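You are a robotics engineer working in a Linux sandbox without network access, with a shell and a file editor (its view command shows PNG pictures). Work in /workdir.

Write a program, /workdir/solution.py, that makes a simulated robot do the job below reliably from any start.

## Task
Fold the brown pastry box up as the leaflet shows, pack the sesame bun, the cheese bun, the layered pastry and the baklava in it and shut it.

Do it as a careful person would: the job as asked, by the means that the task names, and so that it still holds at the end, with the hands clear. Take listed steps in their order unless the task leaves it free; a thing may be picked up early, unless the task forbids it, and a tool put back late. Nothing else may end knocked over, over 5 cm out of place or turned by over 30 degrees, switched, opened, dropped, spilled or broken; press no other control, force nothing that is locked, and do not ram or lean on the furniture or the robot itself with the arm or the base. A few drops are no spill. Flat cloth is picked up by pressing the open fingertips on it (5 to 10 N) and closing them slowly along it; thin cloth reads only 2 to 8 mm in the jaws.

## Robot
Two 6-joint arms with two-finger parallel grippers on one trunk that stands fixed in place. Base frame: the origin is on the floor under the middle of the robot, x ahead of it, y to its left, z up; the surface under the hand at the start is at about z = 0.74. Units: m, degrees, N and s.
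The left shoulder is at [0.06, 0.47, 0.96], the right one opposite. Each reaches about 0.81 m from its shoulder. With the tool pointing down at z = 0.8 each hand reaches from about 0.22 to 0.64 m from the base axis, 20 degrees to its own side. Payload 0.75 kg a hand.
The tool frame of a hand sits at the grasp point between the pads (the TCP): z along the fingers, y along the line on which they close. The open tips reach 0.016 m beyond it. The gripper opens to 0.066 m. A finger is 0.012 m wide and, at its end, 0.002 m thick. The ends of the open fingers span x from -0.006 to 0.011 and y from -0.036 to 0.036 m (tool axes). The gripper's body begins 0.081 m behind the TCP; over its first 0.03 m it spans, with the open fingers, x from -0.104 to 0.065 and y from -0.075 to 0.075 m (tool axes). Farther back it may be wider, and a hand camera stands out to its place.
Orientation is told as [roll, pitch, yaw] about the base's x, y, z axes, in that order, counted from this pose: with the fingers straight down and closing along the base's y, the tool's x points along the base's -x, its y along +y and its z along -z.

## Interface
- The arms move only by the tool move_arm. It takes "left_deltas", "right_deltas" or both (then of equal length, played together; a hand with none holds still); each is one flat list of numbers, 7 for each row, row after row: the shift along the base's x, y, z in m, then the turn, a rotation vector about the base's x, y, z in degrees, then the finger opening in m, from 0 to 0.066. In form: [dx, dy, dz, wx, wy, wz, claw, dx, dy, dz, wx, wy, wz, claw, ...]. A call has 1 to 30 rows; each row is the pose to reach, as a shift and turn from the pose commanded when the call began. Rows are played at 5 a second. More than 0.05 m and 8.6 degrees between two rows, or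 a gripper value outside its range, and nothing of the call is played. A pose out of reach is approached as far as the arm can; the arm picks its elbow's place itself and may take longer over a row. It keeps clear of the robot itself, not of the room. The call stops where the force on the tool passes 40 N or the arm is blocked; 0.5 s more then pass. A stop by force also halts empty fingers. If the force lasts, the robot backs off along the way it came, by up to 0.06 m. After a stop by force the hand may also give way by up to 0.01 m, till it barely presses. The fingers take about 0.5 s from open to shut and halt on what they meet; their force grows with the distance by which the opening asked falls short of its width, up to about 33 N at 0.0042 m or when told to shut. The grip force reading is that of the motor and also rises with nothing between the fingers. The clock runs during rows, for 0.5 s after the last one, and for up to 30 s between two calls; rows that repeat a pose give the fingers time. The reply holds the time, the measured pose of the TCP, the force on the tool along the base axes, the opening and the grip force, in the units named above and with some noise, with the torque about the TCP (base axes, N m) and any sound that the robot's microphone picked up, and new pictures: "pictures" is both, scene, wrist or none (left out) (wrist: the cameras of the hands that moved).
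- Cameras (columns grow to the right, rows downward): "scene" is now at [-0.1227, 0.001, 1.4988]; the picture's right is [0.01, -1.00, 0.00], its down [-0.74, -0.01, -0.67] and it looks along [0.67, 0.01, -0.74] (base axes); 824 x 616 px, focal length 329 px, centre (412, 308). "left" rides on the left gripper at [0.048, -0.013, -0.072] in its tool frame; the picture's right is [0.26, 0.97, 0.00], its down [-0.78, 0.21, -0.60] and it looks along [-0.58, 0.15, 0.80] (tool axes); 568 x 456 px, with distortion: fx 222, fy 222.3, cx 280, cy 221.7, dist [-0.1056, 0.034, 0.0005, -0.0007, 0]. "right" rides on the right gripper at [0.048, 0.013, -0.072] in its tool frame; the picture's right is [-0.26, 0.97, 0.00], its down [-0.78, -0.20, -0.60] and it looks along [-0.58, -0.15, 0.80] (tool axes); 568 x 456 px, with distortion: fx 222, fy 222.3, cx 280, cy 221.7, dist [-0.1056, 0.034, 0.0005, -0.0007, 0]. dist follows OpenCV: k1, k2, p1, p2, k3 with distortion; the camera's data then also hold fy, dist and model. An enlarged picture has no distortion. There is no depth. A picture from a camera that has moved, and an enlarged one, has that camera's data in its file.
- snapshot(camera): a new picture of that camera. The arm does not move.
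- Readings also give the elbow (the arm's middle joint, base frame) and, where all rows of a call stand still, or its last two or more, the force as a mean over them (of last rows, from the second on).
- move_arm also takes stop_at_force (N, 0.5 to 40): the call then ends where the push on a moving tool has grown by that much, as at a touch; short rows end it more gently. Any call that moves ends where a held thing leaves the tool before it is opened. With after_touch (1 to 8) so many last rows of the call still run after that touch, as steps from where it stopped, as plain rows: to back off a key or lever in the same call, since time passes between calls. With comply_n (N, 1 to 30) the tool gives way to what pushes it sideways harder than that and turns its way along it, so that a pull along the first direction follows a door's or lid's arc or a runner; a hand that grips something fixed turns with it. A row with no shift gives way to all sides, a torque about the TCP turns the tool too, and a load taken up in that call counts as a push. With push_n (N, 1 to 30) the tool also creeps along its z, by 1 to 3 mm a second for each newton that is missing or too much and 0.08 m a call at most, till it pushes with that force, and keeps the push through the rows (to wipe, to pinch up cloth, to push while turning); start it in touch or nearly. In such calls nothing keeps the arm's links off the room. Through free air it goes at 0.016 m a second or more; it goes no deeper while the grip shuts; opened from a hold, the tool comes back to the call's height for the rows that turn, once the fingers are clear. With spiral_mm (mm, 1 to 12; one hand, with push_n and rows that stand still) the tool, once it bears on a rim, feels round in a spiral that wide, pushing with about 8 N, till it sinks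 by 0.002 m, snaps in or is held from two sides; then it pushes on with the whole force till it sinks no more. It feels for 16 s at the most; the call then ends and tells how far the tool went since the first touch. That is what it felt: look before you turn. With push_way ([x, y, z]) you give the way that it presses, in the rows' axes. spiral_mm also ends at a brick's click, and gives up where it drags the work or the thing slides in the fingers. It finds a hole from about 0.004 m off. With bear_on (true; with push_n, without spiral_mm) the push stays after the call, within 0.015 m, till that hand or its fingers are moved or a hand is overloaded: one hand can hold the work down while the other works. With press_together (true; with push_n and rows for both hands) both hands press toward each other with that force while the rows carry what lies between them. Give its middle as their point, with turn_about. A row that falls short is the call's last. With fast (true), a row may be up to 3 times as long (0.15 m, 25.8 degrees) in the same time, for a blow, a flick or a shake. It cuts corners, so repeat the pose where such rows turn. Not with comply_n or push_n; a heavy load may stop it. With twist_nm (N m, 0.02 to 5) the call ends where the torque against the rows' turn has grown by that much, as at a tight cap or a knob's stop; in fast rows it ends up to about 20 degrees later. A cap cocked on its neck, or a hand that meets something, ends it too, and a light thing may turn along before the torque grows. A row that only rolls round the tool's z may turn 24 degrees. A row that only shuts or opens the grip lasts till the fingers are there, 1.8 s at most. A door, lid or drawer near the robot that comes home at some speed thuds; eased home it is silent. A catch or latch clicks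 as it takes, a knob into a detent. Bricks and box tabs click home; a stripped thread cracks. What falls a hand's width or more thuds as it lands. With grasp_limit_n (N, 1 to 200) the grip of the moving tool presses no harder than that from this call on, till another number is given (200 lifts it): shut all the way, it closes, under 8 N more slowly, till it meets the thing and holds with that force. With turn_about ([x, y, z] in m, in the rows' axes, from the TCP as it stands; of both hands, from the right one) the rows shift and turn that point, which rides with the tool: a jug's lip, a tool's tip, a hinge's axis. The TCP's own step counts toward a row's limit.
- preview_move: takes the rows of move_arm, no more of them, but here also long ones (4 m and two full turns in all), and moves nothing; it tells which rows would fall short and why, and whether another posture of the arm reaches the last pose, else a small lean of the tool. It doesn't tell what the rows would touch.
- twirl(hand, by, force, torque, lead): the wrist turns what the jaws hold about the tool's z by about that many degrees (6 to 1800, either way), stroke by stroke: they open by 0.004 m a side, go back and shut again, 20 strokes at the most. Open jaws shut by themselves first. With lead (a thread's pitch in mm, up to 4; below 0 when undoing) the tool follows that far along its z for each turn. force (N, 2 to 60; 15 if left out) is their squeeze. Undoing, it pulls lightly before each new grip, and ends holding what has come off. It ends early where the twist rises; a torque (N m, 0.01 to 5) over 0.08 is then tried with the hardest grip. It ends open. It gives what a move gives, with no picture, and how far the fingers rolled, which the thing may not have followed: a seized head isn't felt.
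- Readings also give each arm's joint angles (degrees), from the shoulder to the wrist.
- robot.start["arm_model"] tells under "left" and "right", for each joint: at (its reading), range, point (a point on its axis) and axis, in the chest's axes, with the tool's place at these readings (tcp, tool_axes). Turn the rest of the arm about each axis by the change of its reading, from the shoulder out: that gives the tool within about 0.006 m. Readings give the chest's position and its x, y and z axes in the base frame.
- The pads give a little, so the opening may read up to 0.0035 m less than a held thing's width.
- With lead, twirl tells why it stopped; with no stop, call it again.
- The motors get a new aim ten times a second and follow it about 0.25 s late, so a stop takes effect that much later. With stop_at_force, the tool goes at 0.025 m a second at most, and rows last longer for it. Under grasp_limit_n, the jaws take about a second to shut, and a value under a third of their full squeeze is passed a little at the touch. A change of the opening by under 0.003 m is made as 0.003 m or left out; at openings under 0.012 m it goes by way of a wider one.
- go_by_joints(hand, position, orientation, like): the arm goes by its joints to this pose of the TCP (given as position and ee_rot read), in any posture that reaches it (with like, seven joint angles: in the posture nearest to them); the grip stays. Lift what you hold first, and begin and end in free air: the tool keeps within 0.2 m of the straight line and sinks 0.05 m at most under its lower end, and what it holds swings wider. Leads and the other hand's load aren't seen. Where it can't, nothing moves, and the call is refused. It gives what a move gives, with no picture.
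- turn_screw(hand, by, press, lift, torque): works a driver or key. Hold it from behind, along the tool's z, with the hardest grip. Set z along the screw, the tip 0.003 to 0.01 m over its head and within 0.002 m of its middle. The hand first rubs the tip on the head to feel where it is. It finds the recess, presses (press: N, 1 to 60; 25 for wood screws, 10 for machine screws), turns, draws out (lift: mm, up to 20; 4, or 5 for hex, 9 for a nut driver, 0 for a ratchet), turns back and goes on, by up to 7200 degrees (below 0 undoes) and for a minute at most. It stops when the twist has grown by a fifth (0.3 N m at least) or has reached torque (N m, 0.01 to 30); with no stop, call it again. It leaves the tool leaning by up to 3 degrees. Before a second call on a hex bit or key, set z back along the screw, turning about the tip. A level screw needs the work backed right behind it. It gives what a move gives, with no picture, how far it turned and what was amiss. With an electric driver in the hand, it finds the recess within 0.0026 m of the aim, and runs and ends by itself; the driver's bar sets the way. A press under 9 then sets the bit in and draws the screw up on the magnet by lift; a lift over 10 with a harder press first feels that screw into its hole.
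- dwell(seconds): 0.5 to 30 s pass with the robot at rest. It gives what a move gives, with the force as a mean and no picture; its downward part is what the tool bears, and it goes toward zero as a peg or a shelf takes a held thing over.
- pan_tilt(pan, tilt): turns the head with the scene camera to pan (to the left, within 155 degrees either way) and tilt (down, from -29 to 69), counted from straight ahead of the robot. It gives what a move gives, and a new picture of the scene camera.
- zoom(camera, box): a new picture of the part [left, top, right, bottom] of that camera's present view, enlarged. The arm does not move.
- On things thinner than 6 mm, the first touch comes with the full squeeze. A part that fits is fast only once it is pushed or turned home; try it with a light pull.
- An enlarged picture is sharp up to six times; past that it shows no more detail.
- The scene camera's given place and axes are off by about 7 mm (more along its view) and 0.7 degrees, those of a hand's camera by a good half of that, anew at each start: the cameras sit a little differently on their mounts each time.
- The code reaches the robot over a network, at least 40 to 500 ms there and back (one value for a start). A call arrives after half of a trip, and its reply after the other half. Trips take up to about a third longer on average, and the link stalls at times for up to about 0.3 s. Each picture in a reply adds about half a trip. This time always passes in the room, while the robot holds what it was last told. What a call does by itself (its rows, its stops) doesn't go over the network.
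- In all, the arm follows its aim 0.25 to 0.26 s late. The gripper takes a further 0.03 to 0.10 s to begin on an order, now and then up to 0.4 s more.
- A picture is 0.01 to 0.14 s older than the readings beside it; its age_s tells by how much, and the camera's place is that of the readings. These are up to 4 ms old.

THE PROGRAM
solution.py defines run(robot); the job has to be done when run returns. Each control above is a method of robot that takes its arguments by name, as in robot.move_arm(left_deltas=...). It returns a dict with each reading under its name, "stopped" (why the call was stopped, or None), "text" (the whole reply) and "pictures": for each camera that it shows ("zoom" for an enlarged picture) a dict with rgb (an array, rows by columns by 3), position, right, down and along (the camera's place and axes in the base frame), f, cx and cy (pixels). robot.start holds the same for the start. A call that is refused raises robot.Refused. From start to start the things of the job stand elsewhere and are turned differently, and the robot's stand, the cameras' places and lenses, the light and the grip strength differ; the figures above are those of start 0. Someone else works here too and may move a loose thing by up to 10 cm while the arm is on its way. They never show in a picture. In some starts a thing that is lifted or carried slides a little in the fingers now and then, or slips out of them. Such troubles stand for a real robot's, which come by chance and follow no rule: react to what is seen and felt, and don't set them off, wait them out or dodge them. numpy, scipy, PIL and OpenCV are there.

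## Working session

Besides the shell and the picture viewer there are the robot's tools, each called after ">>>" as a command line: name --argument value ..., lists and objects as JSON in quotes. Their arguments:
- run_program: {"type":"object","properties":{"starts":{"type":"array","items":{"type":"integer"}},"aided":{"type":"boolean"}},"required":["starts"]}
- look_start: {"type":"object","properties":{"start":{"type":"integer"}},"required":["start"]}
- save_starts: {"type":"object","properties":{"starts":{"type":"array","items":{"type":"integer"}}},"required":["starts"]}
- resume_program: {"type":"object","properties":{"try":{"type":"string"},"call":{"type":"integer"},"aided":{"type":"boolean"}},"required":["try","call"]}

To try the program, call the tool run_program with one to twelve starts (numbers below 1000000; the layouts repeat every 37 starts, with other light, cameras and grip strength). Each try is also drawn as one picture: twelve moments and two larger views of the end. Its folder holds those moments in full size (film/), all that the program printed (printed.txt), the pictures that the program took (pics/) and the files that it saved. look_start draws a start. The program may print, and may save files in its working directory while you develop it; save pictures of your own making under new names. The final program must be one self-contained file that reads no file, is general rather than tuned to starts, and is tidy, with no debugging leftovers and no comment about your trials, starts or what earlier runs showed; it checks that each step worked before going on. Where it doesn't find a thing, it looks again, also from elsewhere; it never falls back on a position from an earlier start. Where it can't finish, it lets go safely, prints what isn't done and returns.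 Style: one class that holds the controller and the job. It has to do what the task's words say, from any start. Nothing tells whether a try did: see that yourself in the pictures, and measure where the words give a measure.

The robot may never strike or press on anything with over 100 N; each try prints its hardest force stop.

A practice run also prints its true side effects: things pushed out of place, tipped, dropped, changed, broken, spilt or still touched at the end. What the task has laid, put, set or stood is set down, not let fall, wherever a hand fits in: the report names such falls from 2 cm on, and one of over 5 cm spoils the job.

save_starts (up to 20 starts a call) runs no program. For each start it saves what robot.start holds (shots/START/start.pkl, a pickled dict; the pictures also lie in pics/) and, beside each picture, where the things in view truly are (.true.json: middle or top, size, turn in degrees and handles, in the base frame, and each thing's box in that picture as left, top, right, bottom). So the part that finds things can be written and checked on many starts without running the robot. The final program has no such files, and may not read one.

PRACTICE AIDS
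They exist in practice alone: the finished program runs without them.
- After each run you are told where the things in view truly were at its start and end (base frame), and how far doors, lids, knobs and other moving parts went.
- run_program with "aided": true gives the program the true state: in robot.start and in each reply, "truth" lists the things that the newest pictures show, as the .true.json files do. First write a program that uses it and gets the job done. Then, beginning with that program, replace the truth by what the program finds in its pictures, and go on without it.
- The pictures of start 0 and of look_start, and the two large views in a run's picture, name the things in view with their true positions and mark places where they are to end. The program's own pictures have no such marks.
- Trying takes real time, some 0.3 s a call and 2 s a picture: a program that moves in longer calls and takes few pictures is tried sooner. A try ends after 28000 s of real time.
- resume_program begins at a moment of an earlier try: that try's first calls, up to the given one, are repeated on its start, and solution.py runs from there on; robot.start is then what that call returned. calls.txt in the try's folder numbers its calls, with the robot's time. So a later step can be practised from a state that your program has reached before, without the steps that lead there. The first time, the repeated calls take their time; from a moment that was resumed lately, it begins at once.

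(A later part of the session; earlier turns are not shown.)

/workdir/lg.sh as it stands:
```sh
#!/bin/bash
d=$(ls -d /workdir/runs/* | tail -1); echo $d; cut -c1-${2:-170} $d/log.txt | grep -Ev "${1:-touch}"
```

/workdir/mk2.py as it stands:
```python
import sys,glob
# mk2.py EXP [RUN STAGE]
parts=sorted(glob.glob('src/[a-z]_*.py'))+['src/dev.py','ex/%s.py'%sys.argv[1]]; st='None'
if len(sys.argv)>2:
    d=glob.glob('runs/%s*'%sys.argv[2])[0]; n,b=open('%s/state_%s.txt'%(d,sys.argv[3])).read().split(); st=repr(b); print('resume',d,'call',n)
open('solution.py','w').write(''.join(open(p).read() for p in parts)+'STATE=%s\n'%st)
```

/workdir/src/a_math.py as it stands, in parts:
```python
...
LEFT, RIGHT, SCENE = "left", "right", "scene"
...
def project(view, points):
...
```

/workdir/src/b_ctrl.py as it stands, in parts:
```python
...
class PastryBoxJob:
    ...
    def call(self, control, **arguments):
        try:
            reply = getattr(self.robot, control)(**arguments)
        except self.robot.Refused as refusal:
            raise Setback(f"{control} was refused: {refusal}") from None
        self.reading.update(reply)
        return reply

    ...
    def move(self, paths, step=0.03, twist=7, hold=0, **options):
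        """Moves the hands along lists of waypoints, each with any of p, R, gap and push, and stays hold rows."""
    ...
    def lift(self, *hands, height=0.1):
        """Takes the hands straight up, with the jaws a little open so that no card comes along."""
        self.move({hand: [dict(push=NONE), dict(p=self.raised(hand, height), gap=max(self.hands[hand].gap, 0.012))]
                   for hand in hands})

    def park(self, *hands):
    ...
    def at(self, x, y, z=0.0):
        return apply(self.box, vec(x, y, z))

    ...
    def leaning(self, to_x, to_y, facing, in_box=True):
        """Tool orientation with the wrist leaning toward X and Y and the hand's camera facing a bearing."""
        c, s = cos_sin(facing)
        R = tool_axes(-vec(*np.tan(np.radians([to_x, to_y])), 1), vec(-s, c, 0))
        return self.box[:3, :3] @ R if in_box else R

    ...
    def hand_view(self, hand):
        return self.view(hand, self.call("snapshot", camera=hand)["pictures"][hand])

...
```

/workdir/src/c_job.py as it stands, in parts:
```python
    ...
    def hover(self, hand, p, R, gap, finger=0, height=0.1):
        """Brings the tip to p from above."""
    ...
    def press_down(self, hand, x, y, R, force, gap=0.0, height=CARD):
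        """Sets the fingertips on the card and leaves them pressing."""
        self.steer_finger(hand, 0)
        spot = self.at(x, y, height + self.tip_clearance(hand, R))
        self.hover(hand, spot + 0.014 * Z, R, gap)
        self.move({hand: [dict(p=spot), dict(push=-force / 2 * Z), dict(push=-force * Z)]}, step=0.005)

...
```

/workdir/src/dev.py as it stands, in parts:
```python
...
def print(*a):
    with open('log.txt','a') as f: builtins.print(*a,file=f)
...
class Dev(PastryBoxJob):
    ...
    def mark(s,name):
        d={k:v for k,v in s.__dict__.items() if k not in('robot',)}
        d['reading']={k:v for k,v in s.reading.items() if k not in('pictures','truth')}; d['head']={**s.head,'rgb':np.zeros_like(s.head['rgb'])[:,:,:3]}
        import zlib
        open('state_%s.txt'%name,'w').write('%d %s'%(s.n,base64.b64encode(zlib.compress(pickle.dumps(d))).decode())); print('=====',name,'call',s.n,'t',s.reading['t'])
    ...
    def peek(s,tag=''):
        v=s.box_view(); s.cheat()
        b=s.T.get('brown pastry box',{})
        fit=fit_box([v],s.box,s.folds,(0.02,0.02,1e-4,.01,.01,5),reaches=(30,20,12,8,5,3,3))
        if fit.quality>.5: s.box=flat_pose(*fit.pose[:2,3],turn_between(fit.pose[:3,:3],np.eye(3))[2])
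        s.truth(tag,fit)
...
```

```bash
cd /workdir && cat src/c_job.py src/dev.py ex/c12.py ex/c13.py ex/c10.py ex/c4.py
```

```text
    # ------------------------------------------------------------ holding and dragging

    def hover(self, hand, p, R, gap, finger=0, height=0.1):
        """Brings the tip to p from above."""
        if self.hands[hand].p[2] < TABLE + height - 0.005:
            self.lift(hand, height=height)
        self.steer_finger(hand, finger)
        self.travel({hand: dict(p=vec(p[0], p[1], max(p[2], TABLE + height)), R=R, gap=gap)})
        self.move({hand: dict(p=p)}, hold=1)
        self.settle(hand)

    def press_down(self, hand, x, y, R, force, gap=0.0, height=CARD):
        """Sets the fingertips on the card and leaves them pressing."""
        self.steer_finger(hand, 0)
        spot = self.at(x, y, height + self.tip_clearance(hand, R))
        self.hover(hand, spot + 0.014 * Z, R, gap)
        self.move({hand: [dict(p=spot), dict(push=-force / 2 * Z), dict(push=-force * Z)]}, step=0.005)

    def drag(self, goal, spots, force=9):
        """Slides the box to a pose under a fingertip of each hand."""
        shift, twist = goal[:3, 3] - self.box[:3, 3], turn_between(goal[:3, :3], self.box[:3, :3])
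        count = 2 + int((np.linalg.norm(shift) + np.radians(abs(twist[2])) * 0.2) / 0.022)
        poses = [rigid(turn(twist * share) @ self.box[:3, :3], self.box[:3, 3] + shift * share)
                 for share in np.linspace(0, 1.15, count + 1)]
        paths = {}
        for hand, (x, y) in spots.items():
            track = np.array([apply(pose, vec(x, y, CARD)) for pose in poses])
            R = self.reaching(hand, track, 45 if hand == LEFT else 20, (0, -12 * MIRROR[hand]))
            self.press_down(hand, x, y, R, force)
            track[:, 2] = self.hands[hand].p[2]
            paths[hand] = [dict(p=b, push=force * (0.45 * unit(b - a) - Z)) for a, b in zip(track, track[1:])]
            paths[hand].append(dict(push=-force * Z))
        self.move(paths, step=0.03)
        self.box = poses[round(count / 1.15)]
        self.park(*spots)

    def slide(self, goal, force=10):
        """Slides the box to a pose under the two fingertips that press on it."""
        state, start = self.hands[LEFT], self.box
        shift, twist = goal[:3, 3] - start[:3, 3], turn_between(goal[:3, :3], start[:3, :3])
        count, path, last = 2 + int(max(np.linalg.norm(shift) / 0.02, abs(twist[2]) / 6)), [], state.p
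        for share in np.linspace(0, 1.1, count + 1)[1:]:
            motion = rigid(turn(twist * share) @ start[:3, :3], start[:3, 3] + shift * share) @ np.linalg.inv(start)
            p = apply(motion, state.p)
            path.append(dict(p=p, R=motion[:3, :3] @ state.R, push=force * (0.45 * unit(p - last) - Z)))
            last = p
        self.move({LEFT: path + [dict(push=-force * Z)]})
        self.box = goal

    # ------------------------------------------------------------ folding

    def pry(self, hand, hinge, out, length, R, force):
        """Pushes one open finger against the edge of a flat panel and lifts the edge by friction."""
        finger = int(np.sign(R[:, 1] @ self.way(*out)))
        self.steer_finger(hand, finger)
        inward = -self.way(*out)
        edge = self.at(*(hinge + out * length)) + self.tip_clearance(hand, R) * Z
        self.hover(hand, edge - inward * 0.01 + 0.014 * Z, R, FULL_GAP, finger, height=0.075)
        holder = OTHER[hand]
        holding = self.hands[holder].push
        self.move({hand: [dict(p=edge - inward * 0.01), dict(push=-5 * Z), dict(p=edge),
                          dict(push=inward * force / 2 - 5 * Z), dict(push=inward * force - 4 * Z)],
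                   holder: [{}, {}, {}, dict(push=holding - inward * force / 4), dict(push=holding - inward * force / 2)]},
                  step=0.005)
        start = self.tip(hand)
        arc = [dict(p=start, push=force * inward)]
        for angle in range(5, 41, 5):
            c, s = cos_sin(angle)
            ease = np.interp(angle, (20, 40), (force, 6))
            arc.append(dict(p=start + length * ((1 - c) * inward + s * Z), push=ease * inward))
        self.move({hand: arc, holder: [{}] * 6 + [dict(push=holding)]}, hold=1)
        if self.miss(hand) @ inward < 0.009:
            return True
        self.move({hand: [dict(push=NONE), dict(p=edge - inward * 0.012 + 0.05 * Z)]})
        self.lift(hand, height=0.075)
        return False

    def sweep(self, hand, hinge, out, radius, angles, gaps=None, force=2.0, **options):
        """Leads a fingertip round a crease, behind the panel that it pushes over."""
        path = []
        for k, angle in enumerate(angles):
            c, s = cos_sin(angle)
            along, normal = c * out + s * Z, c * Z - s * out
            path.append(dict(p=self.at(*(hinge + along * radius + (Z - normal) * CARD / 2)), push=force * self.way(*normal)))
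            if gaps is not None:
                path[-1]["gap"] = np.interp(angle, *gaps)
        self.move({hand: path}, **options)

    def raise_side(self, e, y, top=136):
        hinge, out = vec(e * SIDE_X, y, 0), e * X
        for force in ((16, 18, 18, 18) if e > 0 else (9, 12, 15, 15)):
            if self.pry(LEFT, hinge, out, 0.0535, self.leaning(e * 8, 0, 90), force):
                break
            self.look([SIDE[e]], hands=[LEFT], scene=False, reaches=(12, 8, 5, 3, 3))
        else:
            raise Setback("the side could not be lifted")
        self.sweep(LEFT, hinge, out, 0.044, np.linspace(52, top, 11), ((50, 110), (FULL_GAP, 0.03)), hold=18, pictures="wrist")
        self.truth('held')
        self.sweep(LEFT, hinge, out, 0.046, (120, 105, 90, 75), force=0)
        self.lift(LEFT)
        self.folds[SIDE[e]] = 0.58 * top

    def on_panel(self, panel, folds, point, along, normal):
        """Tip and tool for jaws that straddle a panel at a point, all given in the flat blank."""
        T = panel_poses(self.box, folds)[panel]
        return dict(p=apply(T, point), R=T[:3, :3] @ tool_axes(along, normal))

    def fork_on_ear(self, e, f, angle, side=94):
        """Jaws that straddle an ear from above; the hand's camera swings round the far side."""
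        folds = self.folds.copy()
        folds[EAR[e, f]], folds[SIDE[e]] = angle, side
        c, s = cos_sin(np.interp(angle, (60, 100), (24, 0)) if f < 0 else 0)
        return self.on_panel(EAR[e, f], folds, vec(e * 0.118, f * 0.125, 0), vec(-e * c, f * s, 0), -f * Z)

    def fold_ear(self, e, f, top):
        start = max(self.folds[EAR[e, f]], 15)
        grip = self.fork_on_ear(e, f, start)
        spot = self.fork_on_ear(e, f, self.folds[EAR[e, f]], self.folds[SIDE[e]])["p"]
        self.hover(LEFT, spot + 0.04 * Z, grip["R"], 0.045)
        self.move({LEFT: [dict(p=spot), dict(p=grip["p"], gap=0.0)]}, step=0.015, hold=4, grasp_limit_n=12)
        self.move({LEFT: [self.fork_on_ear(e, f, angle) for angle in np.linspace(start, top, 19)[1:]]}, twist=8.2, hold=14)
        back = [self.fork_on_ear(e, f, angle) for angle in np.linspace(top, 0.56 * top, 10)[1:]]
        self.move({LEFT: back + [dict(gap=0.02), {}, dict(p=back[-1]["p"] + 0.07 * Z)]}, twist=8.2)
        self.folds[EAR[e, f]] = 0.56 * top

    def rolled(self, outward, sideways):
        """Tool that closes across the front wall, leaning out from the wall and along it."""
        return self.box[:3, :3] @ turn(outward * X) @ turn(sideways * Y) @ self.leaning(0, 0, 0, False)

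    def raise_front(self):
        self.hover(RIGHT, self.at(0, -0.2135, 0.015), self.rolled(8, 0), FULL_GAP, -1, height=0.075)
        holding = self.hands[LEFT].push
        self.move({RIGHT: [dict(p=self.at(0, -0.2135, 0.001)), dict(push=-5 * Z), dict(p=self.at(0, -0.2035, 0.001)),
                           dict(push=self.way(0, 4, -5)), dict(push=self.way(0, 8, -4))],
                   LEFT: [{}, {}, {}, dict(push=holding - self.way(0, 2)), dict(push=holding - self.way(0, 4))]}, step=0.005)
        y0 = self.in_box(self.tip(RIGHT))[1]
        path = [dict(p=self.at(0, y0 + y, z), R=self.rolled(lean, 0), push=self.way(0, force))
                for y, z, lean, force in ((0, 0.003, 8, 8), (0.001, 0.009, 8, 8), (0.002, 0.015, 8, 7), (0.004, 0.021, 8, 5),
                                          (0.008, 0.027, 9, 4), (0.016, 0.031, 11, 3), (0.032, 0.031, 16, 2),
                                          (0.053, 0.027, 22, 2), (0.075, 0.024, 28, 2))]
        self.move({RIGHT: path, LEFT: [{}] * 4 + [dict(push=holding)]}, step=0.012)
        self.peek('pried')
        self.sweep(RIGHT, vec(0, -END_Y, 0), -Y, 0.04, np.linspace(45, 100, 7), force=3, hold=15)
        self.peek('held')
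        self.sweep(RIGHT, vec(0, -END_Y, 0), -Y, 0.042, (85, 70, 60), force=0)
        self.move({RIGHT: dict(p=self.at(0, -0.175, 0.125))})

    def on_inner_wall(self, front, over, reach):
        """A point of the inner wall's outer face, in the box's frame."""
        folds = np.zeros(PANEL_COUNT)
        top = min(0.8 * over, 90)
        folds[[FRONT, TOP, INNER]] = front, top, over - top
        return apply(panel_poses(np.eye(4), folds)[INNER], vec(0, -0.152 - reach, -CARD / 2))

    def roll_pose(self, front, over, lean, reach):
        """One fingertip on the inner wall near its end, the other behind the front wall."""
        p, (c, s) = self.on_inner_wall(front, over, reach), cos_sin(over)
        slack = np.interp(over, (135, 165), (0.008, 0.001))
        gap = min((p[1] + END_Y + CARD / 2 + slack) / cos_sin(lean)[0], 0.064) if over > 80 else 0.064
        push = self.way(0, c, -s) * np.interp(over, (20, 60, 140, 165), (0, 4, 4, 0))
        return dict(p=self.at(*p), R=self.rolled(lean, np.interp(lean, (0, 30), (-32, 0))), gap=gap, push=push)

    def roll_inner_wall(self):
        start = self.roll_pose(self.folds[FRONT], 12, 35, 0.042)
        self.hover(RIGHT, start["p"] - self.way(0, 0.018), start["R"], 0.064, 1, height=0.125)
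        self.move({RIGHT: [self.roll_pose(front, 12, 35, 0.042) for front in (60, 75, 88)]}, step=0.015)
        for steps in (((35, 35, 0.043), (55, 34, 0.043), (75, 32, 0.043), (90, 26, 0.042), (105, 18, 0.042), (120, 10, 0.042)), ((135, 5, 0.042),),
                     ((150, 2, 0.042),), ((160, 0, 0.04),), ((170, 0, 0.036),), ((180, 0, 0.032),)):
            self.move({RIGHT: [self.roll_pose(90, *step) for step in steps]}, step=0.01, twist=6, hold=1, grasp_limit_n=200)
            self.peek(str(steps[-1]))
        self.move({RIGHT: dict(gap=0.004)}, hold=3)
        self.peek('squeezed')
        self.mark('squeezed')
        self.move({RIGHT: dict(gap=0.012, p=self.hands[RIGHT].p + self.way(0, 0.002))}, hold=2)
        self.peek('eased')
        self.move({RIGHT: dict(push=NONE, gap=0.025, p=self.hands[RIGHT].p + self.way(0, 0.006))}, hold=2)
        self.peek('open')
        self.lift(RIGHT)

    def lid_folds(self, rise, **others):
        """The creases with the lid at an angle to the table, the back wall taking most of it."""
        folds = self.folds.copy()
        folds[BACK] = np.interp(rise, (0, 75, 130), (0, 55, 90))
        folds[LID] = rise - folds[BACK]
        return folds

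    def fork_on_wing(self, e, angle, folds):
        """Jaws that straddle a wing from above, tilted away from the lid."""
        folds = folds.copy()
        folds[WING[e]], (c, s) = angle, cos_sin(20)
        return self.on_panel(WING[e], folds, vec(e * 0.111, 0.285, 0), vec(-e * s, -c, 0), -e * Z)

    def fork_on_flap(self, angle, folds):
        folds = folds.copy()
        folds[FLAP] = angle
        return self.on_panel(FLAP, folds, vec(0, 0.346, 0), -Y, -Z)


# ======================= DEV ONLY
import pickle, base64, builtins, sys, traceback, time
np.set_printoptions(precision=1,suppress=True,linewidth=220)
def print(*a):
    with open('log.txt','a') as f: builtins.print(*a,file=f)
TN={'front wall':FRONT,'wall top':TOP,'inner wall':INNER,'back wall':BACK,'lid':LID,'lid flap':FLAP,'right side':7,'left side':8,'right lid wing':9,'left lid wing':10,'right front ear':11,'right back ear':12,'left front ear':13,'left back ear':14}
SN=['B','fw','top','in','bw','lid','flap','S+','S-','W+','W-','E+f','E+b','E-f','E-b']
class Dev(PastryBoxJob):
    def __init__(s,robot):
        s.n=0; s.T={}; s.quiet=False
        if STATE:
            import zlib; d=pickle.loads(zlib.decompress(base64.b64decode(STATE))); s.__dict__.update(d); s.robot=robot; s.reading={**s.reading,**robot.start}
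        else: super().__init__(robot)
        s.note(robot.start)
    def mark(s,name):
        d={k:v for k,v in s.__dict__.items() if k not in('robot',)}
        d['reading']={k:v for k,v in s.reading.items() if k not in('pictures','truth')}; d['head']={**s.head,'rgb':np.zeros_like(s.head['rgb'])[:,:,:3]}
        import zlib
        open('state_%s.txt'%name,'w').write('%d %s'%(s.n,base64.b64encode(zlib.compress(pickle.dumps(d))).decode())); print('=====',name,'call',s.n,'t',s.reading['t'])
    def note(s,r):
        for t in r.get('truth') or []: s.T[t['name'].replace('brown pastry box ','')]={**t,'n':s.n}
    def call(s,control,**kw):
        s.n+=1; r=super().call(control,**kw); s.note(r)
        snd=[l for l in r['text'].split('\n') if 'sound' in l.lower() or 'click' in l.lower()]
        if snd: print('SOUND',snd)
        if r.get('stopped') or 'short' in r['text']: print('STOPPED',r.get('stopped'),[l for l in r['text'].split('\n') if 'short' in l])
        return r
    def move(s,paths,**kw):
        try: return super().move(paths,**kw)
        finally:
            fr=sys._getframe(1)
            if fr.f_code.co_name=='travel':
                with open('joints.txt','a') as f:
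                    for h in paths: f.write(' '.join(map(str,[MIRROR[h],*s.hands[h].q,*s.hands[h].lag,*s.joints(h)]))+'\n')
            if not s.quiet and s.box is not None and fr.f_code.co_name not in('park','lift','calibrate','travel'): s.show('%s:%d'%(fr.f_code.co_name,fr.f_lineno),paths)
    def show(s,tag,hs=MIRROR):
        for h in hs:
            A=s.box[:3,:3]; print(f'[{s.n}]',tag,h[0],'B',s.in_box(s.tip(h))*1000,'err',s.miss(h)@A*1000,'F',np.array(s.reading[h+'_ft_force'])@A,'g %.1f'%(s.gap(h)*1000),'q',np.round(np.degrees(s.joints(h))).astype(int))
    def truth(s,tag='',fit=None):
        b=s.T.get('brown pastry box',{}); yaw=turn_between(s.box[:3,:3],np.eye(3))[2]
        print('  >',tag,'[%d]'%s.n,'true',b.get('centre'),b.get('yaw'),'tilt',b.get('tilt'),'est-true',(s.box[:2,3]-b['centre'][:2])*1000 if b else s.box[:2,3]*1000,'%.1f'%yaw,'q %.2f'%fit.quality if fit else '',
          ' '.join('%s=%.0f%s%s'%(SN[i],s.T[k]['now'],'' if s.T[k]['n']>=s.n-2 else '?','' if s.T[k]['now']==s.folds[i] else '/%.0f'%s.folds[i]) for k,i in TN.items() if k in s.T and (abs(s.T[k]['now'])>0.9 or abs(s.folds[i])>.9)))
    def resync(s,h):
        p=s.hands[h].sent[0]; super().resync(h)
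        if s.hands[h].sent[0] is not p: print('RESYNC',h,(s.hands[h].sent[0]-p)*1e3)
    def true_fold(s,i): return s.T[[k for k in TN if TN[k]==i][0]]['now']
    def cheat(s):
        for k,i in TN.items():
            if k in s.T: s.folds[i]=s.T[k]['now']
    def look(s,*a,**kw):
        fit=super().look(*a,**kw); s.truth('look:'+sys._getframe(1).f_code.co_name,fit); return fit
    def peek(s,tag=''):
        v=s.box_view(); s.cheat()
        b=s.T.get('brown pastry box',{})
        fit=fit_box([v],s.box,s.folds,(0.02,0.02,1e-4,.01,.01,5),reaches=(30,20,12,8,5,3,3))
        if fit.quality>.5: s.box=flat_pose(*fit.pose[:2,3],turn_between(fit.pose[:3,:3],np.eye(3))[2])
        s.truth(tag,fit)
    def measure_shot(s,view,fit):
        print('shot',view.camera,'q %.2f hits %d'%(fit.quality,fit.hits),None if view.q is None else np.round(np.degrees(view.q))); return PastryBoxJob.measure_shot(view,fit)
    def solve_calibration(s,shots):
        s.sol=None; r=super().solve_calibration(shots); s.sol=(r.cost,np.sqrt(np.diag(np.linalg.inv(r.jac.T@r.jac))),np.linalg.norm(r.fun[30:].reshape(-1,6),axis=1)); return r
    def calibrate(s):
        super().calibrate(); print('cal cost %.1f'%s.sol[0],s.sol[2])
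        for h in MIRROR: print(h,np.degrees(s.joint_offset[h]),s.mount[h]*[1e3,1e3,1e3,1,1,1])
        print('scene',s.mount[SCENE]*[1e3,1e3,1e3,1,1,1]); s.truth('cal')
def run(robot):
    b=Dev(robot)
    try: experiment(b)
    except Exception: print(traceback.format_exc())
def experiment(b):
    b.quiet=False
    b.roll_inner_wall(); b.park(LEFT,RIGHT); b.peek('done'); b.mark('back')
def experiment(b):
    b.quiet=True
    b.press_down(RIGHT,0.0,-0.19,b.leaning(0,-30,-90),16,0.05); b.peek()
    for e,f,top in ((1,1,158),(-1,1,158),(1,-1,154),(-1,-1,154)):
        b.fold_ear(e,f,top); b.peek('ear')
    b.park(LEFT,RIGHT); b.peek()
    b.press_down(LEFT,0,0.02,b.leaning(0,22,90),16,0.04); b.peek(); b.mark('front')
    for k in range(3):
        b.raise_front(); b.peek('raised')
        if b.folds[FRONT]>45: break
    b.slide(flat_pose(.35,.14,0),12); b.peek('slid')
    b.mark('roll'); b.quiet=False
    b.roll_inner_wall(); b.park(LEFT,RIGHT); b.peek('done'); b.mark('back')
def experiment(b):
    b.peek()
    b.press_down(RIGHT,-0.0,-0.04,b.reaching(RIGHT,[b.at(0.0,-0.04)],0,(0,-30)),16)
    for e in (1,-1):
        hinge,out=vec(e*SIDE_X,0.01,0),e*X
        R=b.leaning(e*8,0,90); finger=int(np.sign(R[:,1]@b.way(*out)))
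        b.hover(LEFT,b.at(e*0.115,0.01,0.042),R,0.05,finger)
        b.sweep(LEFT,hinge,out,0.044,np.linspace(70,136,8),((70,110),(0.05,0.02)),hold=1); b.peek('136')
        for a,f in (((145,5),(152,8),(158,12),(163,16),(165,20)) if e>0 else ((150,10),(163,16))):
            b.sweep(LEFT,hinge,out,0.044,[a],force=f,hold=3); b.peek(str((a,f)))
        b.move({LEFT:{}},hold=10,pictures='wrist'); b.peek('held')
        b.sweep(LEFT,hinge,out,0.046,(150,135,120,105,90,80),force=0)
        b.lift(LEFT); b.peek('side')
    b.park(LEFT,RIGHT); b.peek(); b.mark('ears')
SP={RIGHT:(0,-0.18),LEFT:(0,0.2)}
def experiment(b):
    b.drag(flat_pose(0.41,0.18,3),SP); b.peek()
    b.press_down(RIGHT,0.03,-0.075,b.reaching(RIGHT,[b.at(0.03,-0.075)],0,(-5,-35)),22)
    b.raise_side(-1,0.01); b.park(LEFT,RIGHT); b.peek('near')
    b.drag(flat_pose(0.36,0.17,0),SP); b.peek()
    b.press_down(RIGHT,-0.0,-0.04,b.reaching(RIGHT,[b.at(0.0,-0.04)],0,(0,-35)),22)
    b.raise_side(1,0.0); b.park(LEFT); b.peek('far')
    b.lift(RIGHT); b.mark('ears')
    b.press_down(RIGHT,0.0,-0.19,b.leaning(-5,-40,0),20); b.peek()
    for e,f,top in ((1,1,155),(-1,1,155),(1,-1,145),(-1,-1,145)):
        b.fold_ear(e,f,top); b.park(LEFT); b.peek('ear')
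    b.park(RIGHT); b.peek(); b.mark('front')
```

```bash
cd /workdir && ls runs/046*/ runs/046*/film runs/046*/pics | head -70; cat hm.py; cat t11.py; cat ex/c14.py; ls start0/pics
```

```text
runs/046_start7/:
calls.txt
film
film.png
joints.txt
log.txt
pics
printed.txt
solution.py
state_back.txt
state_squeezed.txt

runs/046_start7/film:
00_288s.png
01_305s.png
02_322s.png
03_322s.png
04_340s.png
05_360s.png
06_379s.png
07_400s.png
08_421s.png
09_421s.png
10_444s.png
11_467s.png

runs/046_start7/pics:
238_zoom.json
238_zoom.png
243_zoom.json
243_zoom.png
245_zoom.json
245_zoom.png
248_zoom.json
248_zoom.png
251_zoom.json
251_zoom.png
253_zoom.json
253_zoom.png
255_zoom.json
255_zoom.png
257_zoom.json
257_zoom.png
259_zoom.json
259_zoom.png
261_zoom.json
261_zoom.png
265_zoom.json
265_zoom.png
# dev: offline hand model + clearance checks
import glob,numpy as np
from scipy.spatial import cKDTree
exec(''.join(open(p).read() for p in sorted(glob.glob('src/[a-z]_*.py'))))
np.set_printoptions(precision=1,suppress=True,linewidth=200)
def blk(x,y,z,h=0.006):
    g=np.stack(np.meshgrid(*[np.linspace(a,b,max(2,int((b-a)/h)+1)) for a,b in (x,y,z)],indexing='ij'),-1)
    m=np.ones(g.shape[:3],bool); m[1:-1,1:-1,1:-1]=False; return g[m]
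BODY=np.vstack([blk((-.033,.033),(-.075,.075),(-.125,-.097)),blk((-.035,.035),(-.035,.035),(-.24,-.125)),blk((-.104,-.06),(-.023,.023),(-.16,-.105)),blk((-.06,-.03),(-.02,.02),(-.175,-.15)),blk((.04,.065),(-.022,.022),(-.11,-.088))])
def fingers(gap):
    out=[]
    for d in np.arange(0,.097,.004):
        w=min(.005+d*.3,.028); t=min(.002+d*.42,.024)
        for s in (1,-1):
            out+= [(x,s*(gap/2+y),-d) for x in np.linspace(-w,w,2+int(w/.003)) for y in (0,t)]
    return np.array(out)
def cloud(p,R,gap,finger=0,body=False):
    pts=BODY if body else np.vstack([BODY,fingers(gap)])
    return p+(pts-[0,finger*gap/2,0])@R.T
def dist(a,b): return cKDTree(a).query(b)[0].min()
def job(x=.36,y=.17,yaw=0):
    b=PastryBoxJob.__new__(PastryBoxJob); b.box=flat_pose(x,y,yaw); b.folds=np.zeros(15); b.joint_offset={h:np.zeros(6) for h in MIRROR}
    b.hands={h:SimpleNamespace(finger=0) for h in MIRROR}; return b
def card(b,folds=None,only=None):
    P=panel_poses(b.box,b.folds if folds is None else folds); g=np.stack(np.meshgrid(np.arange(-.14,.14,.003),np.arange(-.21,.37,.003)),-1).reshape(-1,2); l=panel_at(g)
    return np.vstack([apply(P[i],np.c_[g[l==i],np.zeros((l==i).sum())]) for i in (only or range(15))])
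def qq(b,h,p,R,gap=0):
    q=b.posture(h,p,R,gap); return None if q is None else np.round(np.degrees(q)).astype(int)
from hm import *
b=job(.355,.142); b.folds[[1,2,3,7,8]]=90; b.folds[11:]=88
R=b.reaching(RIGHT,[b.at(0,-.01)],0,(0,-30)); H=cloud(b.at(0,-.01,.005),R,0); print('holder',qq(b,RIGHT,b.at(0,-.01,.005),R),R[:,2],dist(card(b,only=[1,2,3,7,8]),H))
for lam in (75,):
  F=b.lid_folds(lam)
  for e in (1,-1):
    for w in (0,30,60,90,120,135,145):
        g=b.fork_on_wing(e,w,F); c=cloud(g['p'],g['R'],.003)
        print(lam,e,w,qq(b,LEFT,g['p'],g['R']),'lid %.3f holder %.3f maxx %.2f'%(dist(card(b,F,only=[LID,FLAP]),c),dist(H,c),c[:,0].max()),'facing',-g['R'][:,0])
b.folds[[9,10]]=100
for lam,f in ((75,0),(65,30),(45,70),(25,105),(15,125),(12,135),(5,140)):
    F=b.lid_folds(lam); g=b.fork_on_flap(f,F); c=cloud(g['p'],g['R'],.003)
    print(lam,f,qq(b,LEFT,g['p'],g['R']),'%.3f %.3f'%(dist(card(b,F,only=[LID,9,10,12,14,7,8]),c),dist(H,c)),-g['R'][:,0])
for fold in (30,40,50):
    F=b.folds.copy(); F[BACK]=90; F[LID]=fold; F[[9,10]]=0; print(fold,dist(card(b,F,only=[LID,FLAP,9,10]),H))
def experiment(b):
    b.quiet=False
    b.move({RIGHT: dict(push=NONE)},hold=1)
    for lim in (22,200):
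        b.move({RIGHT: dict(gap=0.0)},hold=8,grasp_limit_n=lim); b.peek('sq')
    b.move({RIGHT: dict(gap=0.025)},hold=3); b.peek('open')
    b.lift(RIGHT); b.park(LEFT,RIGHT); b.peek('done'); b.mark('back')
000_left.json
000_left.png
000_right.json
000_right.png
000_scene.json
000_scene.png
```

```bash
cd /workdir && cat > ex/d1.py <<'EOF'
def experiment(b):
    b.quiet=False
    b.peek('start')
    b.press_down(LEFT,0,-0.0845,b.leaning(0,8,90),18,0.05,height=0.058); b.move({LEFT:{}},hold=3); b.peek('pressed')
    b.lift(LEFT); b.park(LEFT); b.peek('home'); b.mark('back')
EOF
python3 mk2.py d1 046 back
```

```text
resume runs/046_start7 call 217
```

>>> resume_program --try "runs/046_start7" --call 217 --aided true

```text
start 7: the program ran to its end; ended at 481 s after 9 calls; force stops 0; side effects: none; picture: runs/047_start7/film.png
truly, at the start (base frame, m): brown pastry box middle [0.502, 0.209, 0.741], turned 5.0 degrees; sesame bun middle [0.556, -0.139, 0.759], turned 137.0 degrees; brown pastry box inside top [0.502, 0.211, 0.743], turned 5.0 degrees; cheese bun middle [0.425, -0.159, 0.759], turned 137.0 degrees; layered pastry middle [0.496, -0.083, 0.757], turned 137.0 degrees; baklava middle [0.484, -0.215, 0.756], turned 137.0 degrees; brown pastry box left front ear middle [0.401, 0.082, 0.741], turned to -0.0 degrees (shut 90.0, open 0.0); brown pastry box left side middle [0.39, 0.199, 0.741], turned to 0.0 degrees (shut 90.0, open 0.0); brown pastry box front wall middle [0.514, 0.092, 0.741], turned to -0.0 degrees (shut 90.0, open 0.0); brown pastry box wall top middle [0.517, 0.062, 0.741], turned to -0.0 degrees (shut 90.0, open 0.0); brown pastry box inner wall middle [0.519, 0.033, 0.741], turned to -0.0 degrees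 (shut 90.0, open 0.0); brown pastry box left back ear middle [0.379, 0.316, 0.741], turned to 0.0 degrees (shut 90.0, open 0.0); pastry pan middle [0.49, -0.149, 0.744], turned 137.0 degrees; brown pastry box back wall middle [0.491, 0.327, 0.741], turned to -0.0 degrees (shut 90.0, open 0.0); brown pastry box right front ear middle [0.626, 0.103, 0.741], turned to -0.0 degrees (shut 90.0, open 0.0); brown pastry box right side middle [0.615, 0.22, 0.741], turned to 0.0 degrees (shut 90.0, open 0.0)
truly, at the end (base frame, m): brown pastry box middle [0.355, 0.142, 0.742], turned 0.0 degrees; sesame bun middle [0.556, -0.139, 0.759], turned 137.0 degrees; brown pastry box inside top [0.355, 0.143, 0.743], turned 0.0 degrees; cheese bun middle [0.425, -0.159, 0.759], turned 137.0 degrees; layered pastry middle [0.496, -0.083, 0.757], turned 137.0 degrees; baklava middle [0.484, -0.215, 0.756], turned 137.0 degrees; brown pastry box lid flap middle [0.353, 0.481, 0.742], turned to -0.0 degrees (shut 90.0, open 0.0); brown pastry box lid middle [0.354, 0.373, 0.742], turned to 0.1 degrees (shut 90.0, open 0.0); brown pastry box left lid wing middle [0.251, 0.375, 0.742], turned to 0.0 degrees (shut 90.0, open 0.0); brown pastry box right lid wing middle [0.456, 0.377, 0.742], turned to 0.1 degrees (shut 90.0, open 0.0); brown pastry box left back ear middle [0.298, 0.23, 0.768], turned to 88.8 degrees (shut 90.0, open 0.0); brown pastry box back wall middle [0.354, 0.26, 0.742], turned to -0.1 degrees (shut 90.0, open 0.0); brown pastry box right back ear middle [0.412, 0.231, 0.768], turned to 87.8 degrees (shut 90.0, open 0.0); brown pastry box left side middle [0.269, 0.141, 0.768], turned to 90.4 degrees (shut 90.0, open 0.0); brown pastry box right side middle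 [0.442, 0.142, 0.768], turned to 90.0 degrees (shut 90.0, open 0.0); pastry pan middle [0.49, -0.149, 0.744], turned 137.0 degrees
truly, parts that move: brown pastry box left front ear turns from 90 (shut) to 0 (open) degrees: -0 at the start, -0 to 92.5 on the way, 89.6 at the end; brown pastry box left side turns from 90 (shut) to 0 (open) degrees: 0 at the start, 0 to 90.4 on the way, 90.4 at the end; brown pastry box front wall turns from 90 (shut) to 0 (open) degrees: -0 at the start, -0 to 90.3 on the way, 89.8 at the end; brown pastry box wall top turns from 90 (shut) to 0 (open) degrees: -0 at the start, -0 to 98 on the way, 69.9 at the end; brown pastry box inner wall turns from 90 (shut) to 0 (open) degrees: -0 at the start, -0 to 109.6 on the way, 108 at the end; brown pastry box left back ear turns from 90 (shut) to 0 (open) degrees: 0 at the start, 0 to 88.8 on the way, 88.8 at the end; brown pastry box back wall turns from 90 (shut) to 0 (open) degrees: -0 at the start, -0.5 to -0 on the way, -0.1 at the end; brown pastry box right front ear turns from 90 (shut) to 0 (open) degrees: -0 at the start, -0 to 89.9 on the way, 89.6 at the end
```

```bash
cd /workdir && ./lg.sh '^shot' 190 | sed 's/est-true.* q / q /'
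```

```text
/workdir/runs/047_start7
  > start [218] true [0.355, 0.142, 0.741] 0.0 tilt 0  q 0.74 fw=90? top=70? in=108? S+=90 S-=90 E+f=90? E+b=88 E-f=90? E-b=89
[220] hover:747 l B [ -3.4 -85.1  70.3] err [-3.4 -0.6 -2.4] F [ 0.6 -0.7  2.2] g 50.4 q [ 54  35  84   1  55 142]
[221] press_down:755 l B [ -2.1 -85.2  58.6] err [-2.1 -0.7 -0.1] F [-2.   1.1 23. ] g 49.9 q [ 54  37  85   2  54 141]
[222] experiment:1009 l B [ -2.1 -85.1  58.6] err [-2.1 -0.6 -0.1] F [-0.9  1.2 22.5] g 49.9 q [ 54  37  85   2  54 141]
  > pressed [223] true [0.355, 0.142, 0.742] 0.0 tilt 0  q 0.84 fw=90 top=70 in=108 S+=90 S-=90 E+f=90 E+b=88 E-f=90 E-b=89
  > home [226] true [0.355, 0.142, 0.742] 0.0 tilt 0  q 0.75 fw=90 top=70 in=108 S+=90 S-=90 E+f=90 E+b=88 E-f=90 E-b=89
===== back call 226 t 480.5
```

```bash
cd /workdir && cut -c1-200 runs/046*/log.txt | sed 's/est-true.* q / q /' | tail -32; tail -5 runs/046*/calls.txt; grep -il "click" runs/*/log.txt runs/*/printed.txt runs/*/calls.txt
```

```text
[193] hover:747 r B [   0.8 -172.2   81.7] err [ 0.8 -0.2 -0.6] F [1.2 0.8 1.7] g 65.8 q [ 46  30 105  50  28   1]
[194] roll_inner_wall:904 r B [  0.7 -87.2 104.2] err [ 0.7 -0.7  0.6] F [-3.4 -6.3  1.2] g 65.5 q [53 37 86 34 33 25]
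[195] roll_inner_wall:907 r B [  1.8 -48.5  35.4] err [ 1.8 -1.6  0.6] F [-1.8 -5.7  4.5] g 55.7 q [ 68  53  62 -25  48  81]
  > (120, 10, 0.042) [196] true [0.356, 0.142, 0.741] 1.0 tilt 0  q 0.87 fw=90 top=98 in=24 S+=90 S-=90 E+f=90 E+b=88 E-f=92 E-b=89
[197] roll_inner_wall:907 r B [  2.5 -55.4  26.8] err [ 2.5 -2.1  1. ] F [-2.9 -5.4  4.9] g 47.8 q [ 70  56  59 -33  53  86]
  > (135, 5, 0.042) [198] true [0.356, 0.142, 0.741] 1.0 tilt 0  q 0.88 fw=90 top=98 in=38 S+=90 S-=90 E+f=90 E+b=88 E-f=92 E-b=89
[199] roll_inner_wall:907 r B [  2.2 -59.9  24.8] err [2.2 1.8 5.9] F [-2.5 -5.8  3.9] g 36.1 q [ 72  58  57 -37  56  88]
  > (150, 2, 0.042) [200] true [0.356, 0.142, 0.741] 1.0 tilt 0  q 0.86 fw=90 top=98 in=46 S+=90 S-=90 E+f=90 E+b=88 E-f=90 E-b=89
STOPPED stopped in row 2 (right hand): the held thing left the tool; the commanded pose is now the measured one []
[202] roll_inner_wall:907 r B [  2.3 -68.6  22.6] err [2.3 0.3 5.1] F [-1.7 -5.6  5.4] g 25.1 q [ 73  59  56 -40  58  90]
  > (160, 0, 0.04) [203] true [0.356, 0.142, 0.741] 1.0 tilt 0  q 0.88 fw=90 top=98 in=58 S+=90 S-=90 E+f=90 E+b=88 E-f=90 E-b=89
[204] roll_inner_wall:907 r B [  2.2 -72.8  22.6] err [2.2 3.5 3.3] F [ 3.7  6.9 -3.5] g 20.9 q [ 72  58  57 -40  57  90]
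  > (170, 0, 0.036) [205] true [0.356, 0.142, 0.741] 1.0 tilt 0  q 0.90 fw=89 top=93 in=68 S+=90 S-=90 E+f=90 E+b=88 E-f=90 E-b=89
[206] roll_inner_wall:907 r B [  1.6 -81.9  24.7] err [1.6 0.6 2.2] F [ 0.3  5.2 -3.7] g 12.2 q [ 72  57  59 -40  57  90]
  > (180, 0, 0.032) [207] true [0.356, 0.142, 0.741] 0.0 tilt 0  q 0.87 fw=90 top=71 in=103 S+=90 S-=90 E+f=90 E+b=88 E-f=90 E-b=89
[208] roll_inner_wall:909 r B [  2.4 -84.5  24.3] err [ 1.8 -2.8  1.8] F [ -7.  -16.    7.7] g 8.3 q [ 72  58  58 -40  58  89]
  > squeezed [209] true [0.356, 0.142, 0.741] 0.0 tilt 0  q 0.89 fw=90 top=70 in=110 S+=90 S-=90 E+f=90 E+b=88 E-f=90 E-b=89
===== squeezed call 209 t 453.9
[210] roll_inner_wall:912 r B [  2.8 -81.2  22.9] err [ 2.2 -1.4  0.4] F [ 1.6  3.8 -1.6] g 12.6 q [ 72  58  58 -40  58  89]
  > eased [211] true [0.356, 0.142, 0.741] 0.0 tilt 0  q 0.89 fw=90 top=70 in=109 S+=90 S-=90 E+f=90 E+b=88 E-f=90 E-b=89
[212] roll_inner_wall:914 r B [  2.7 -73.5  23. ] err [2.1 0.4 0.5] F [ 2.3  8.  -2.5] g 25.5 q [ 72  58  58 -40  57  90]
  > open [213] true [0.356, 0.142, 0.741] 0.0 tilt 0  q 0.87 fw=90 top=70 in=109 S+=90 S-=90 E+f=90 E+b=88 E-f=90 E-b=89
  > done [217] true [0.355, 0.142, 0.741] 0.0 tilt 0  q 0.75 fw=90 top=70 in=108 S+=90 S-=90 E+f=90 E+b=88 E-f=90 E-b=89
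===== back call 217 t 466.0
213 457.8 s zoom
214 459.5 s move_arm
215 461.2 s move_arm
216 466.0 s move_arm
217 466.3 s zoom
```

View /workdir/runs/046_start7/pics/265_zoom.png

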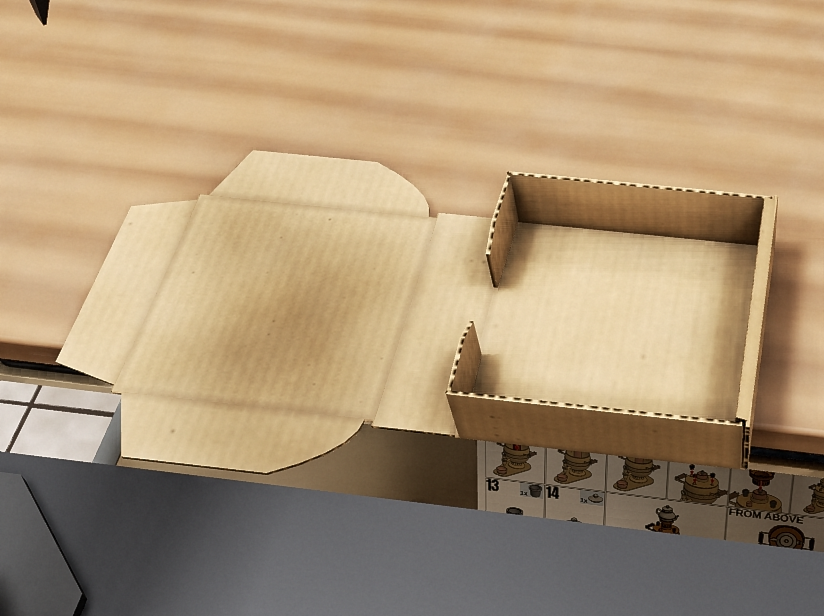

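```bash
cd /workdir && cat > ex/d2.py <<'EOF'
def close_up(b,hand,pt,half,name):
    v=b.hand_view(hand); c=project(v,pt[None])[0]
    r=b.call('zoom',camera=hand,box=[int(c[0]-half),int(c[1]-half*.8),int(c[0]+half),int(c[1]+half*.8)])
    cv2.imwrite(name,r['pictures']['zoom']['rgb'][...,2::-1])
def experiment(b):
    b.quiet=False
    b.hover(LEFT,b.at(0.03,-0.02,0.02),b.leaning(0,10,90),0.066)
    close_up(b,LEFT,b.at(0.048,-0.085,0.005),60,'cu1.png')
    print(b.reading['text'])
    b.lift(LEFT); b.park(LEFT)
EOF
python3 mk2.py d2 046 back
```

```text
resume runs/046_start7 call 217
```

>>> resume_program --try "runs/046_start7" --call 217 --aided true

```text
start 7: the program ran to its end; ended at 472 s after 4 calls; force stops 0; side effects: none; picture: runs/048_start7/film.png
truly, at the start (base frame, m): brown pastry box middle [0.502, 0.209, 0.741], turned 5.0 degrees; sesame bun middle [0.556, -0.139, 0.759], turned 137.0 degrees; brown pastry box inside top [0.502, 0.211, 0.743], turned 5.0 degrees; cheese bun middle [0.425, -0.159, 0.759], turned 137.0 degrees; layered pastry middle [0.496, -0.083, 0.757], turned 137.0 degrees; baklava middle [0.484, -0.215, 0.756], turned 137.0 degrees; brown pastry box left front ear middle [0.401, 0.082, 0.741], turned to -0.0 degrees (shut 90.0, open 0.0); brown pastry box left side middle [0.39, 0.199, 0.741], turned to 0.0 degrees (shut 90.0, open 0.0); brown pastry box front wall middle [0.514, 0.092, 0.741], turned to -0.0 degrees (shut 90.0, open 0.0); brown pastry box wall top middle [0.517, 0.062, 0.741], turned to -0.0 degrees (shut 90.0, open 0.0); brown pastry box inner wall middle [0.519, 0.033, 0.741], turned to -0.0 degrees (shut 90.0, open 0.0); brown pastry box left back ear middle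 [0.379, 0.316, 0.741], turned to 0.0 degrees (shut 90.0, open 0.0); pastry pan middle [0.49, -0.149, 0.744], turned 137.0 degrees; brown pastry box back wall middle [0.491, 0.327, 0.741], turned to -0.0 degrees (shut 90.0, open 0.0); brown pastry box right front ear middle [0.626, 0.103, 0.741], turned to -0.0 degrees (shut 90.0, open 0.0); brown pastry box right side middle [0.615, 0.22, 0.741], turned to 0.0 degrees (shut 90.0, open 0.0)
truly, at the end (base frame, m): brown pastry box middle [0.355, 0.142, 0.741], turned 0.0 degrees; sesame bun middle [0.556, -0.139, 0.759], turned 137.0 degrees; brown pastry box inside top [0.355, 0.143, 0.743], turned 0.0 degrees; cheese bun middle [0.425, -0.159, 0.759], turned 137.0 degrees; layered pastry middle [0.496, -0.083, 0.757], turned 137.0 degrees; baklava middle [0.484, -0.215, 0.756], turned 137.0 degrees; brown pastry box right side middle [0.442, 0.142, 0.768], turned to 90.0 degrees (shut 90.0, open 0.0); brown pastry box inner wall middle [0.356, 0.057, 0.771], turned to 108.4 degrees (shut 90.0, open 0.0); brown pastry box front wall middle [0.356, 0.05, 0.768], turned to 89.8 degrees (shut 90.0, open 0.0); brown pastry box wall top middle [0.356, 0.053, 0.796], turned to 69.7 degrees (shut 90.0, open 0.0); brown pastry box right back ear middle [0.412, 0.231, 0.768], turned to 87.8 degrees (shut 90.0, open 0.0); brown pastry box left front ear middle [0.299, 0.053, 0.768], turned to 89.6 degrees (shut 90.0, open 0.0); brown pastry box left side middle [0.269, 0.141, 0.768], turned to 90.4 degrees (shut 90.0, open 0.0); brown pastry box left back ear middle [0.298, 0.23, 0.768], turned to 88.8 degrees (shut 90.0, open 0.0); brown pastry box back wall middle [0.354, 0.26, 0.741], turned to -0.0 degrees (shut 90.0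, open 0.0); brown pastry box lid middle [0.354, 0.373, 0.742], turned to 0.0 degrees (shut 90.0, open 0.0)
truly, parts that move: brown pastry box left front ear turns from 90 (shut) to 0 (open) degrees: -0 at the start, -0 to 89.6 on the way, 89.6 at the end; brown pastry box left side turns from 90 (shut) to 0 (open) degrees: 0 at the start, 0 to 90.4 on the way, 90.4 at the end; brown pastry box front wall turns from 90 (shut) to 0 (open) degrees: -0 at the start, -0 to 89.8 on the way, 89.8 at the end; brown pastry box wall top turns from 90 (shut) to 0 (open) degrees: -0 at the start, -0 to 69.7 on the way, 69.7 at the end; brown pastry box inner wall turns from 90 (shut) to 0 (open) degrees: -0 at the start, -0 to 108.4 on the way, 108.4 at the end; brown pastry box left back ear turns from 90 (shut) to 0 (open) degrees: 0 at the start, 0 to 88.8 on the way, 88.8 at the end; brown pastry box back wall turns from 90 (shut) to 0 (open) degrees: -0 at the start, -0 to -0 on the way, -0 at the end; brown pastry box right front ear turns from 90 (shut) to 0 (open) degrees: -0 at the start, -0 to -0 on the way, -0 at the end
```

```bash
cd /workdir && ./lg.sh '^shot' 190 | sed 's/est-true.* q / q /'; ls runs/048*/ runs/048*/pics
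```

```text
/workdir/runs/048_start7
[219] hover:747 l B [ 27.8 -18.8  17.8] err [-2.2  1.2 -2.2] F [ 0.7 -0.6  2.2] g 66.0 q [ 45  36  95   6  44 129]
Traceback (most recent call last):
  File "solution.py", line 1004, in run
    try: experiment(b)
         ~~~~~~~~~~^^^
  File "solution.py", line 1013, in experiment
    close_up(b,LEFT,b.at(0.048,-0.085,0.005),60,'cu1.png')
    ~~~~~~~~^^^^^^^^^^^^^^^^^^^^^^^^^^^^^^^^^^^^^^^^^^^^^^
  File "solution.py", line 1008, in close_up
    r=b.call('zoom',camera=hand,box=[int(c[0]-half),int(c[1]-half*.8),int(c[0]+half),int(c[1]+half*.8)])
  File "solution.py", line 959, in call
    s.n+=1; r=super().call(control,**kw); s.note(r)
              ~~~~~~~~~~~~^^^^^^^^^^^^^^
  File "solution.py", line 406, in call
    raise Setback(f"{control} was refused: {refusal}") from None
<run_path>.Setback: zoom was refused: -41 is not a number from 0 to 456

runs/048_start7/:
calls.txt
film
film.png
joints.txt
log.txt
pics
printed.txt
solution.py

runs/048_start7/pics:
268_zoom.json
268_zoom.png
271_left.json
271_left.png
```

```bash
cd /workdir && cat >> src/dev.py <<'EOF'
def close_up(b,hand,pt,half,name):
    v=b.hand_view(hand); c=np.clip(project(v,pt[None])[0],half+1,np.array([567,455])-half)
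    r=b.call('zoom',camera=hand,box=[int(c[0]-half),int(c[1]-half*.8),int(c[0]+half),int(c[1]+half*.8)])
    cv2.imwrite(name,r['pictures']['zoom']['rgb'][...,2::-1])
EOF
cat > ex/d2.py <<'EOF'
def experiment(b):
    b.quiet=False
    b.hover(LEFT,b.at(0.0,-0.04,0.012),b.leaning(0,10,-90),0.0)
    close_up(b,LEFT,b.at(0.048,-0.085,0.005),60,'cu1.png')
    close_up(b,LEFT,b.at(-0.048,-0.085,0.005),60,'cu2.png')
    print(b.reading['text'])
    b.lift(LEFT); b.park(LEFT)
EOF
python3 mk2.py d2 046 back
```

```text
resume runs/046_start7 call 217
```

>>> resume_program --try "runs/046_start7" --call 217 --aided true

```text
start 7: the program ran to its end; ended at 486 s after 9 calls; force stops 0; side effects: none; picture: runs/049_start7/film.png
truly, at the start (base frame, m): brown pastry box middle [0.502, 0.209, 0.741], turned 5.0 degrees; sesame bun middle [0.556, -0.139, 0.759], turned 137.0 degrees; brown pastry box inside top [0.502, 0.211, 0.743], turned 5.0 degrees; cheese bun middle [0.425, -0.159, 0.759], turned 137.0 degrees; layered pastry middle [0.496, -0.083, 0.757], turned 137.0 degrees; baklava middle [0.484, -0.215, 0.756], turned 137.0 degrees; brown pastry box left front ear middle [0.401, 0.082, 0.741], turned to -0.0 degrees (shut 90.0, open 0.0); brown pastry box left side middle [0.39, 0.199, 0.741], turned to 0.0 degrees (shut 90.0, open 0.0); brown pastry box front wall middle [0.514, 0.092, 0.741], turned to -0.0 degrees (shut 90.0, open 0.0); brown pastry box wall top middle [0.517, 0.062, 0.741], turned to -0.0 degrees (shut 90.0, open 0.0); brown pastry box inner wall middle [0.519, 0.033, 0.741], turned to -0.0 degrees (shut 90.0, open 0.0); brown pastry box left back ear middle [0.379, 0.316, 0.741], turned to 0.0 degrees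 (shut 90.0, open 0.0); pastry pan middle [0.49, -0.149, 0.744], turned 137.0 degrees; brown pastry box back wall middle [0.491, 0.327, 0.741], turned to -0.0 degrees (shut 90.0, open 0.0); brown pastry box right front ear middle [0.626, 0.103, 0.741], turned to -0.0 degrees (shut 90.0, open 0.0); brown pastry box right side middle [0.615, 0.22, 0.741], turned to 0.0 degrees (shut 90.0, open 0.0)
truly, at the end (base frame, m): brown pastry box middle [0.355, 0.142, 0.741], turned 0.0 degrees; sesame bun middle [0.556, -0.139, 0.759], turned 137.0 degrees; brown pastry box inside top [0.355, 0.143, 0.743], turned 0.0 degrees; cheese bun middle [0.425, -0.159, 0.759], turned 137.0 degrees; layered pastry middle [0.496, -0.083, 0.757], turned 137.0 degrees; baklava middle [0.484, -0.215, 0.756], turned 137.0 degrees; brown pastry box lid flap middle [0.353, 0.481, 0.742], turned to -0.0 degrees (shut 90.0, open 0.0); brown pastry box lid middle [0.354, 0.373, 0.742], turned to 0.0 degrees (shut 90.0, open 0.0); brown pastry box left lid wing middle [0.251, 0.375, 0.742], turned to 0.0 degrees (shut 90.0, open 0.0); brown pastry box right lid wing middle [0.456, 0.377, 0.742], turned to 0.1 degrees (shut 90.0, open 0.0); brown pastry box left back ear middle [0.298, 0.23, 0.768], turned to 88.8 degrees (shut 90.0, open 0.0); brown pastry box back wall middle [0.354, 0.26, 0.741], turned to -0.0 degrees (shut 90.0, open 0.0); brown pastry box right back ear middle [0.412, 0.231, 0.768], turned to 87.8 degrees (shut 90.0, open 0.0); brown pastry box left side middle [0.269, 0.141, 0.768], turned to 90.4 degrees (shut 90.0, open 0.0); brown pastry box right side middle [0.442, 0.142, 0.768], turned to 90.0 degrees (shut 90.0, open 0.0); pastry pan middle [0.49, -0.149, 0.744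], turned 137.0 degrees
truly, parts that move: brown pastry box left front ear turns from 90 (shut) to 0 (open) degrees: -0 at the start, -0 to 89.6 on the way, 89.6 at the end; brown pastry box left side turns from 90 (shut) to 0 (open) degrees: 0 at the start, 0 to 90.4 on the way, 90.4 at the end; brown pastry box front wall turns from 90 (shut) to 0 (open) degrees: -0 at the start, -0 to 89.8 on the way, 89.8 at the end; brown pastry box wall top turns from 90 (shut) to 0 (open) degrees: -0 at the start, -0 to 69.7 on the way, 69.7 at the end; brown pastry box inner wall turns from 90 (shut) to 0 (open) degrees: -0 at the start, -0 to 108.4 on the way, 108.4 at the end; brown pastry box left back ear turns from 90 (shut) to 0 (open) degrees: 0 at the start, 0 to 88.8 on the way, 88.8 at the end; brown pastry box back wall turns from 90 (shut) to 0 (open) degrees: -0 at the start, -0 to -0 on the way, -0 at the end; brown pastry box right front ear turns from 90 (shut) to 0 (open) degrees: -0 at the start, -0 to -0 on the way, -0 at the end
```

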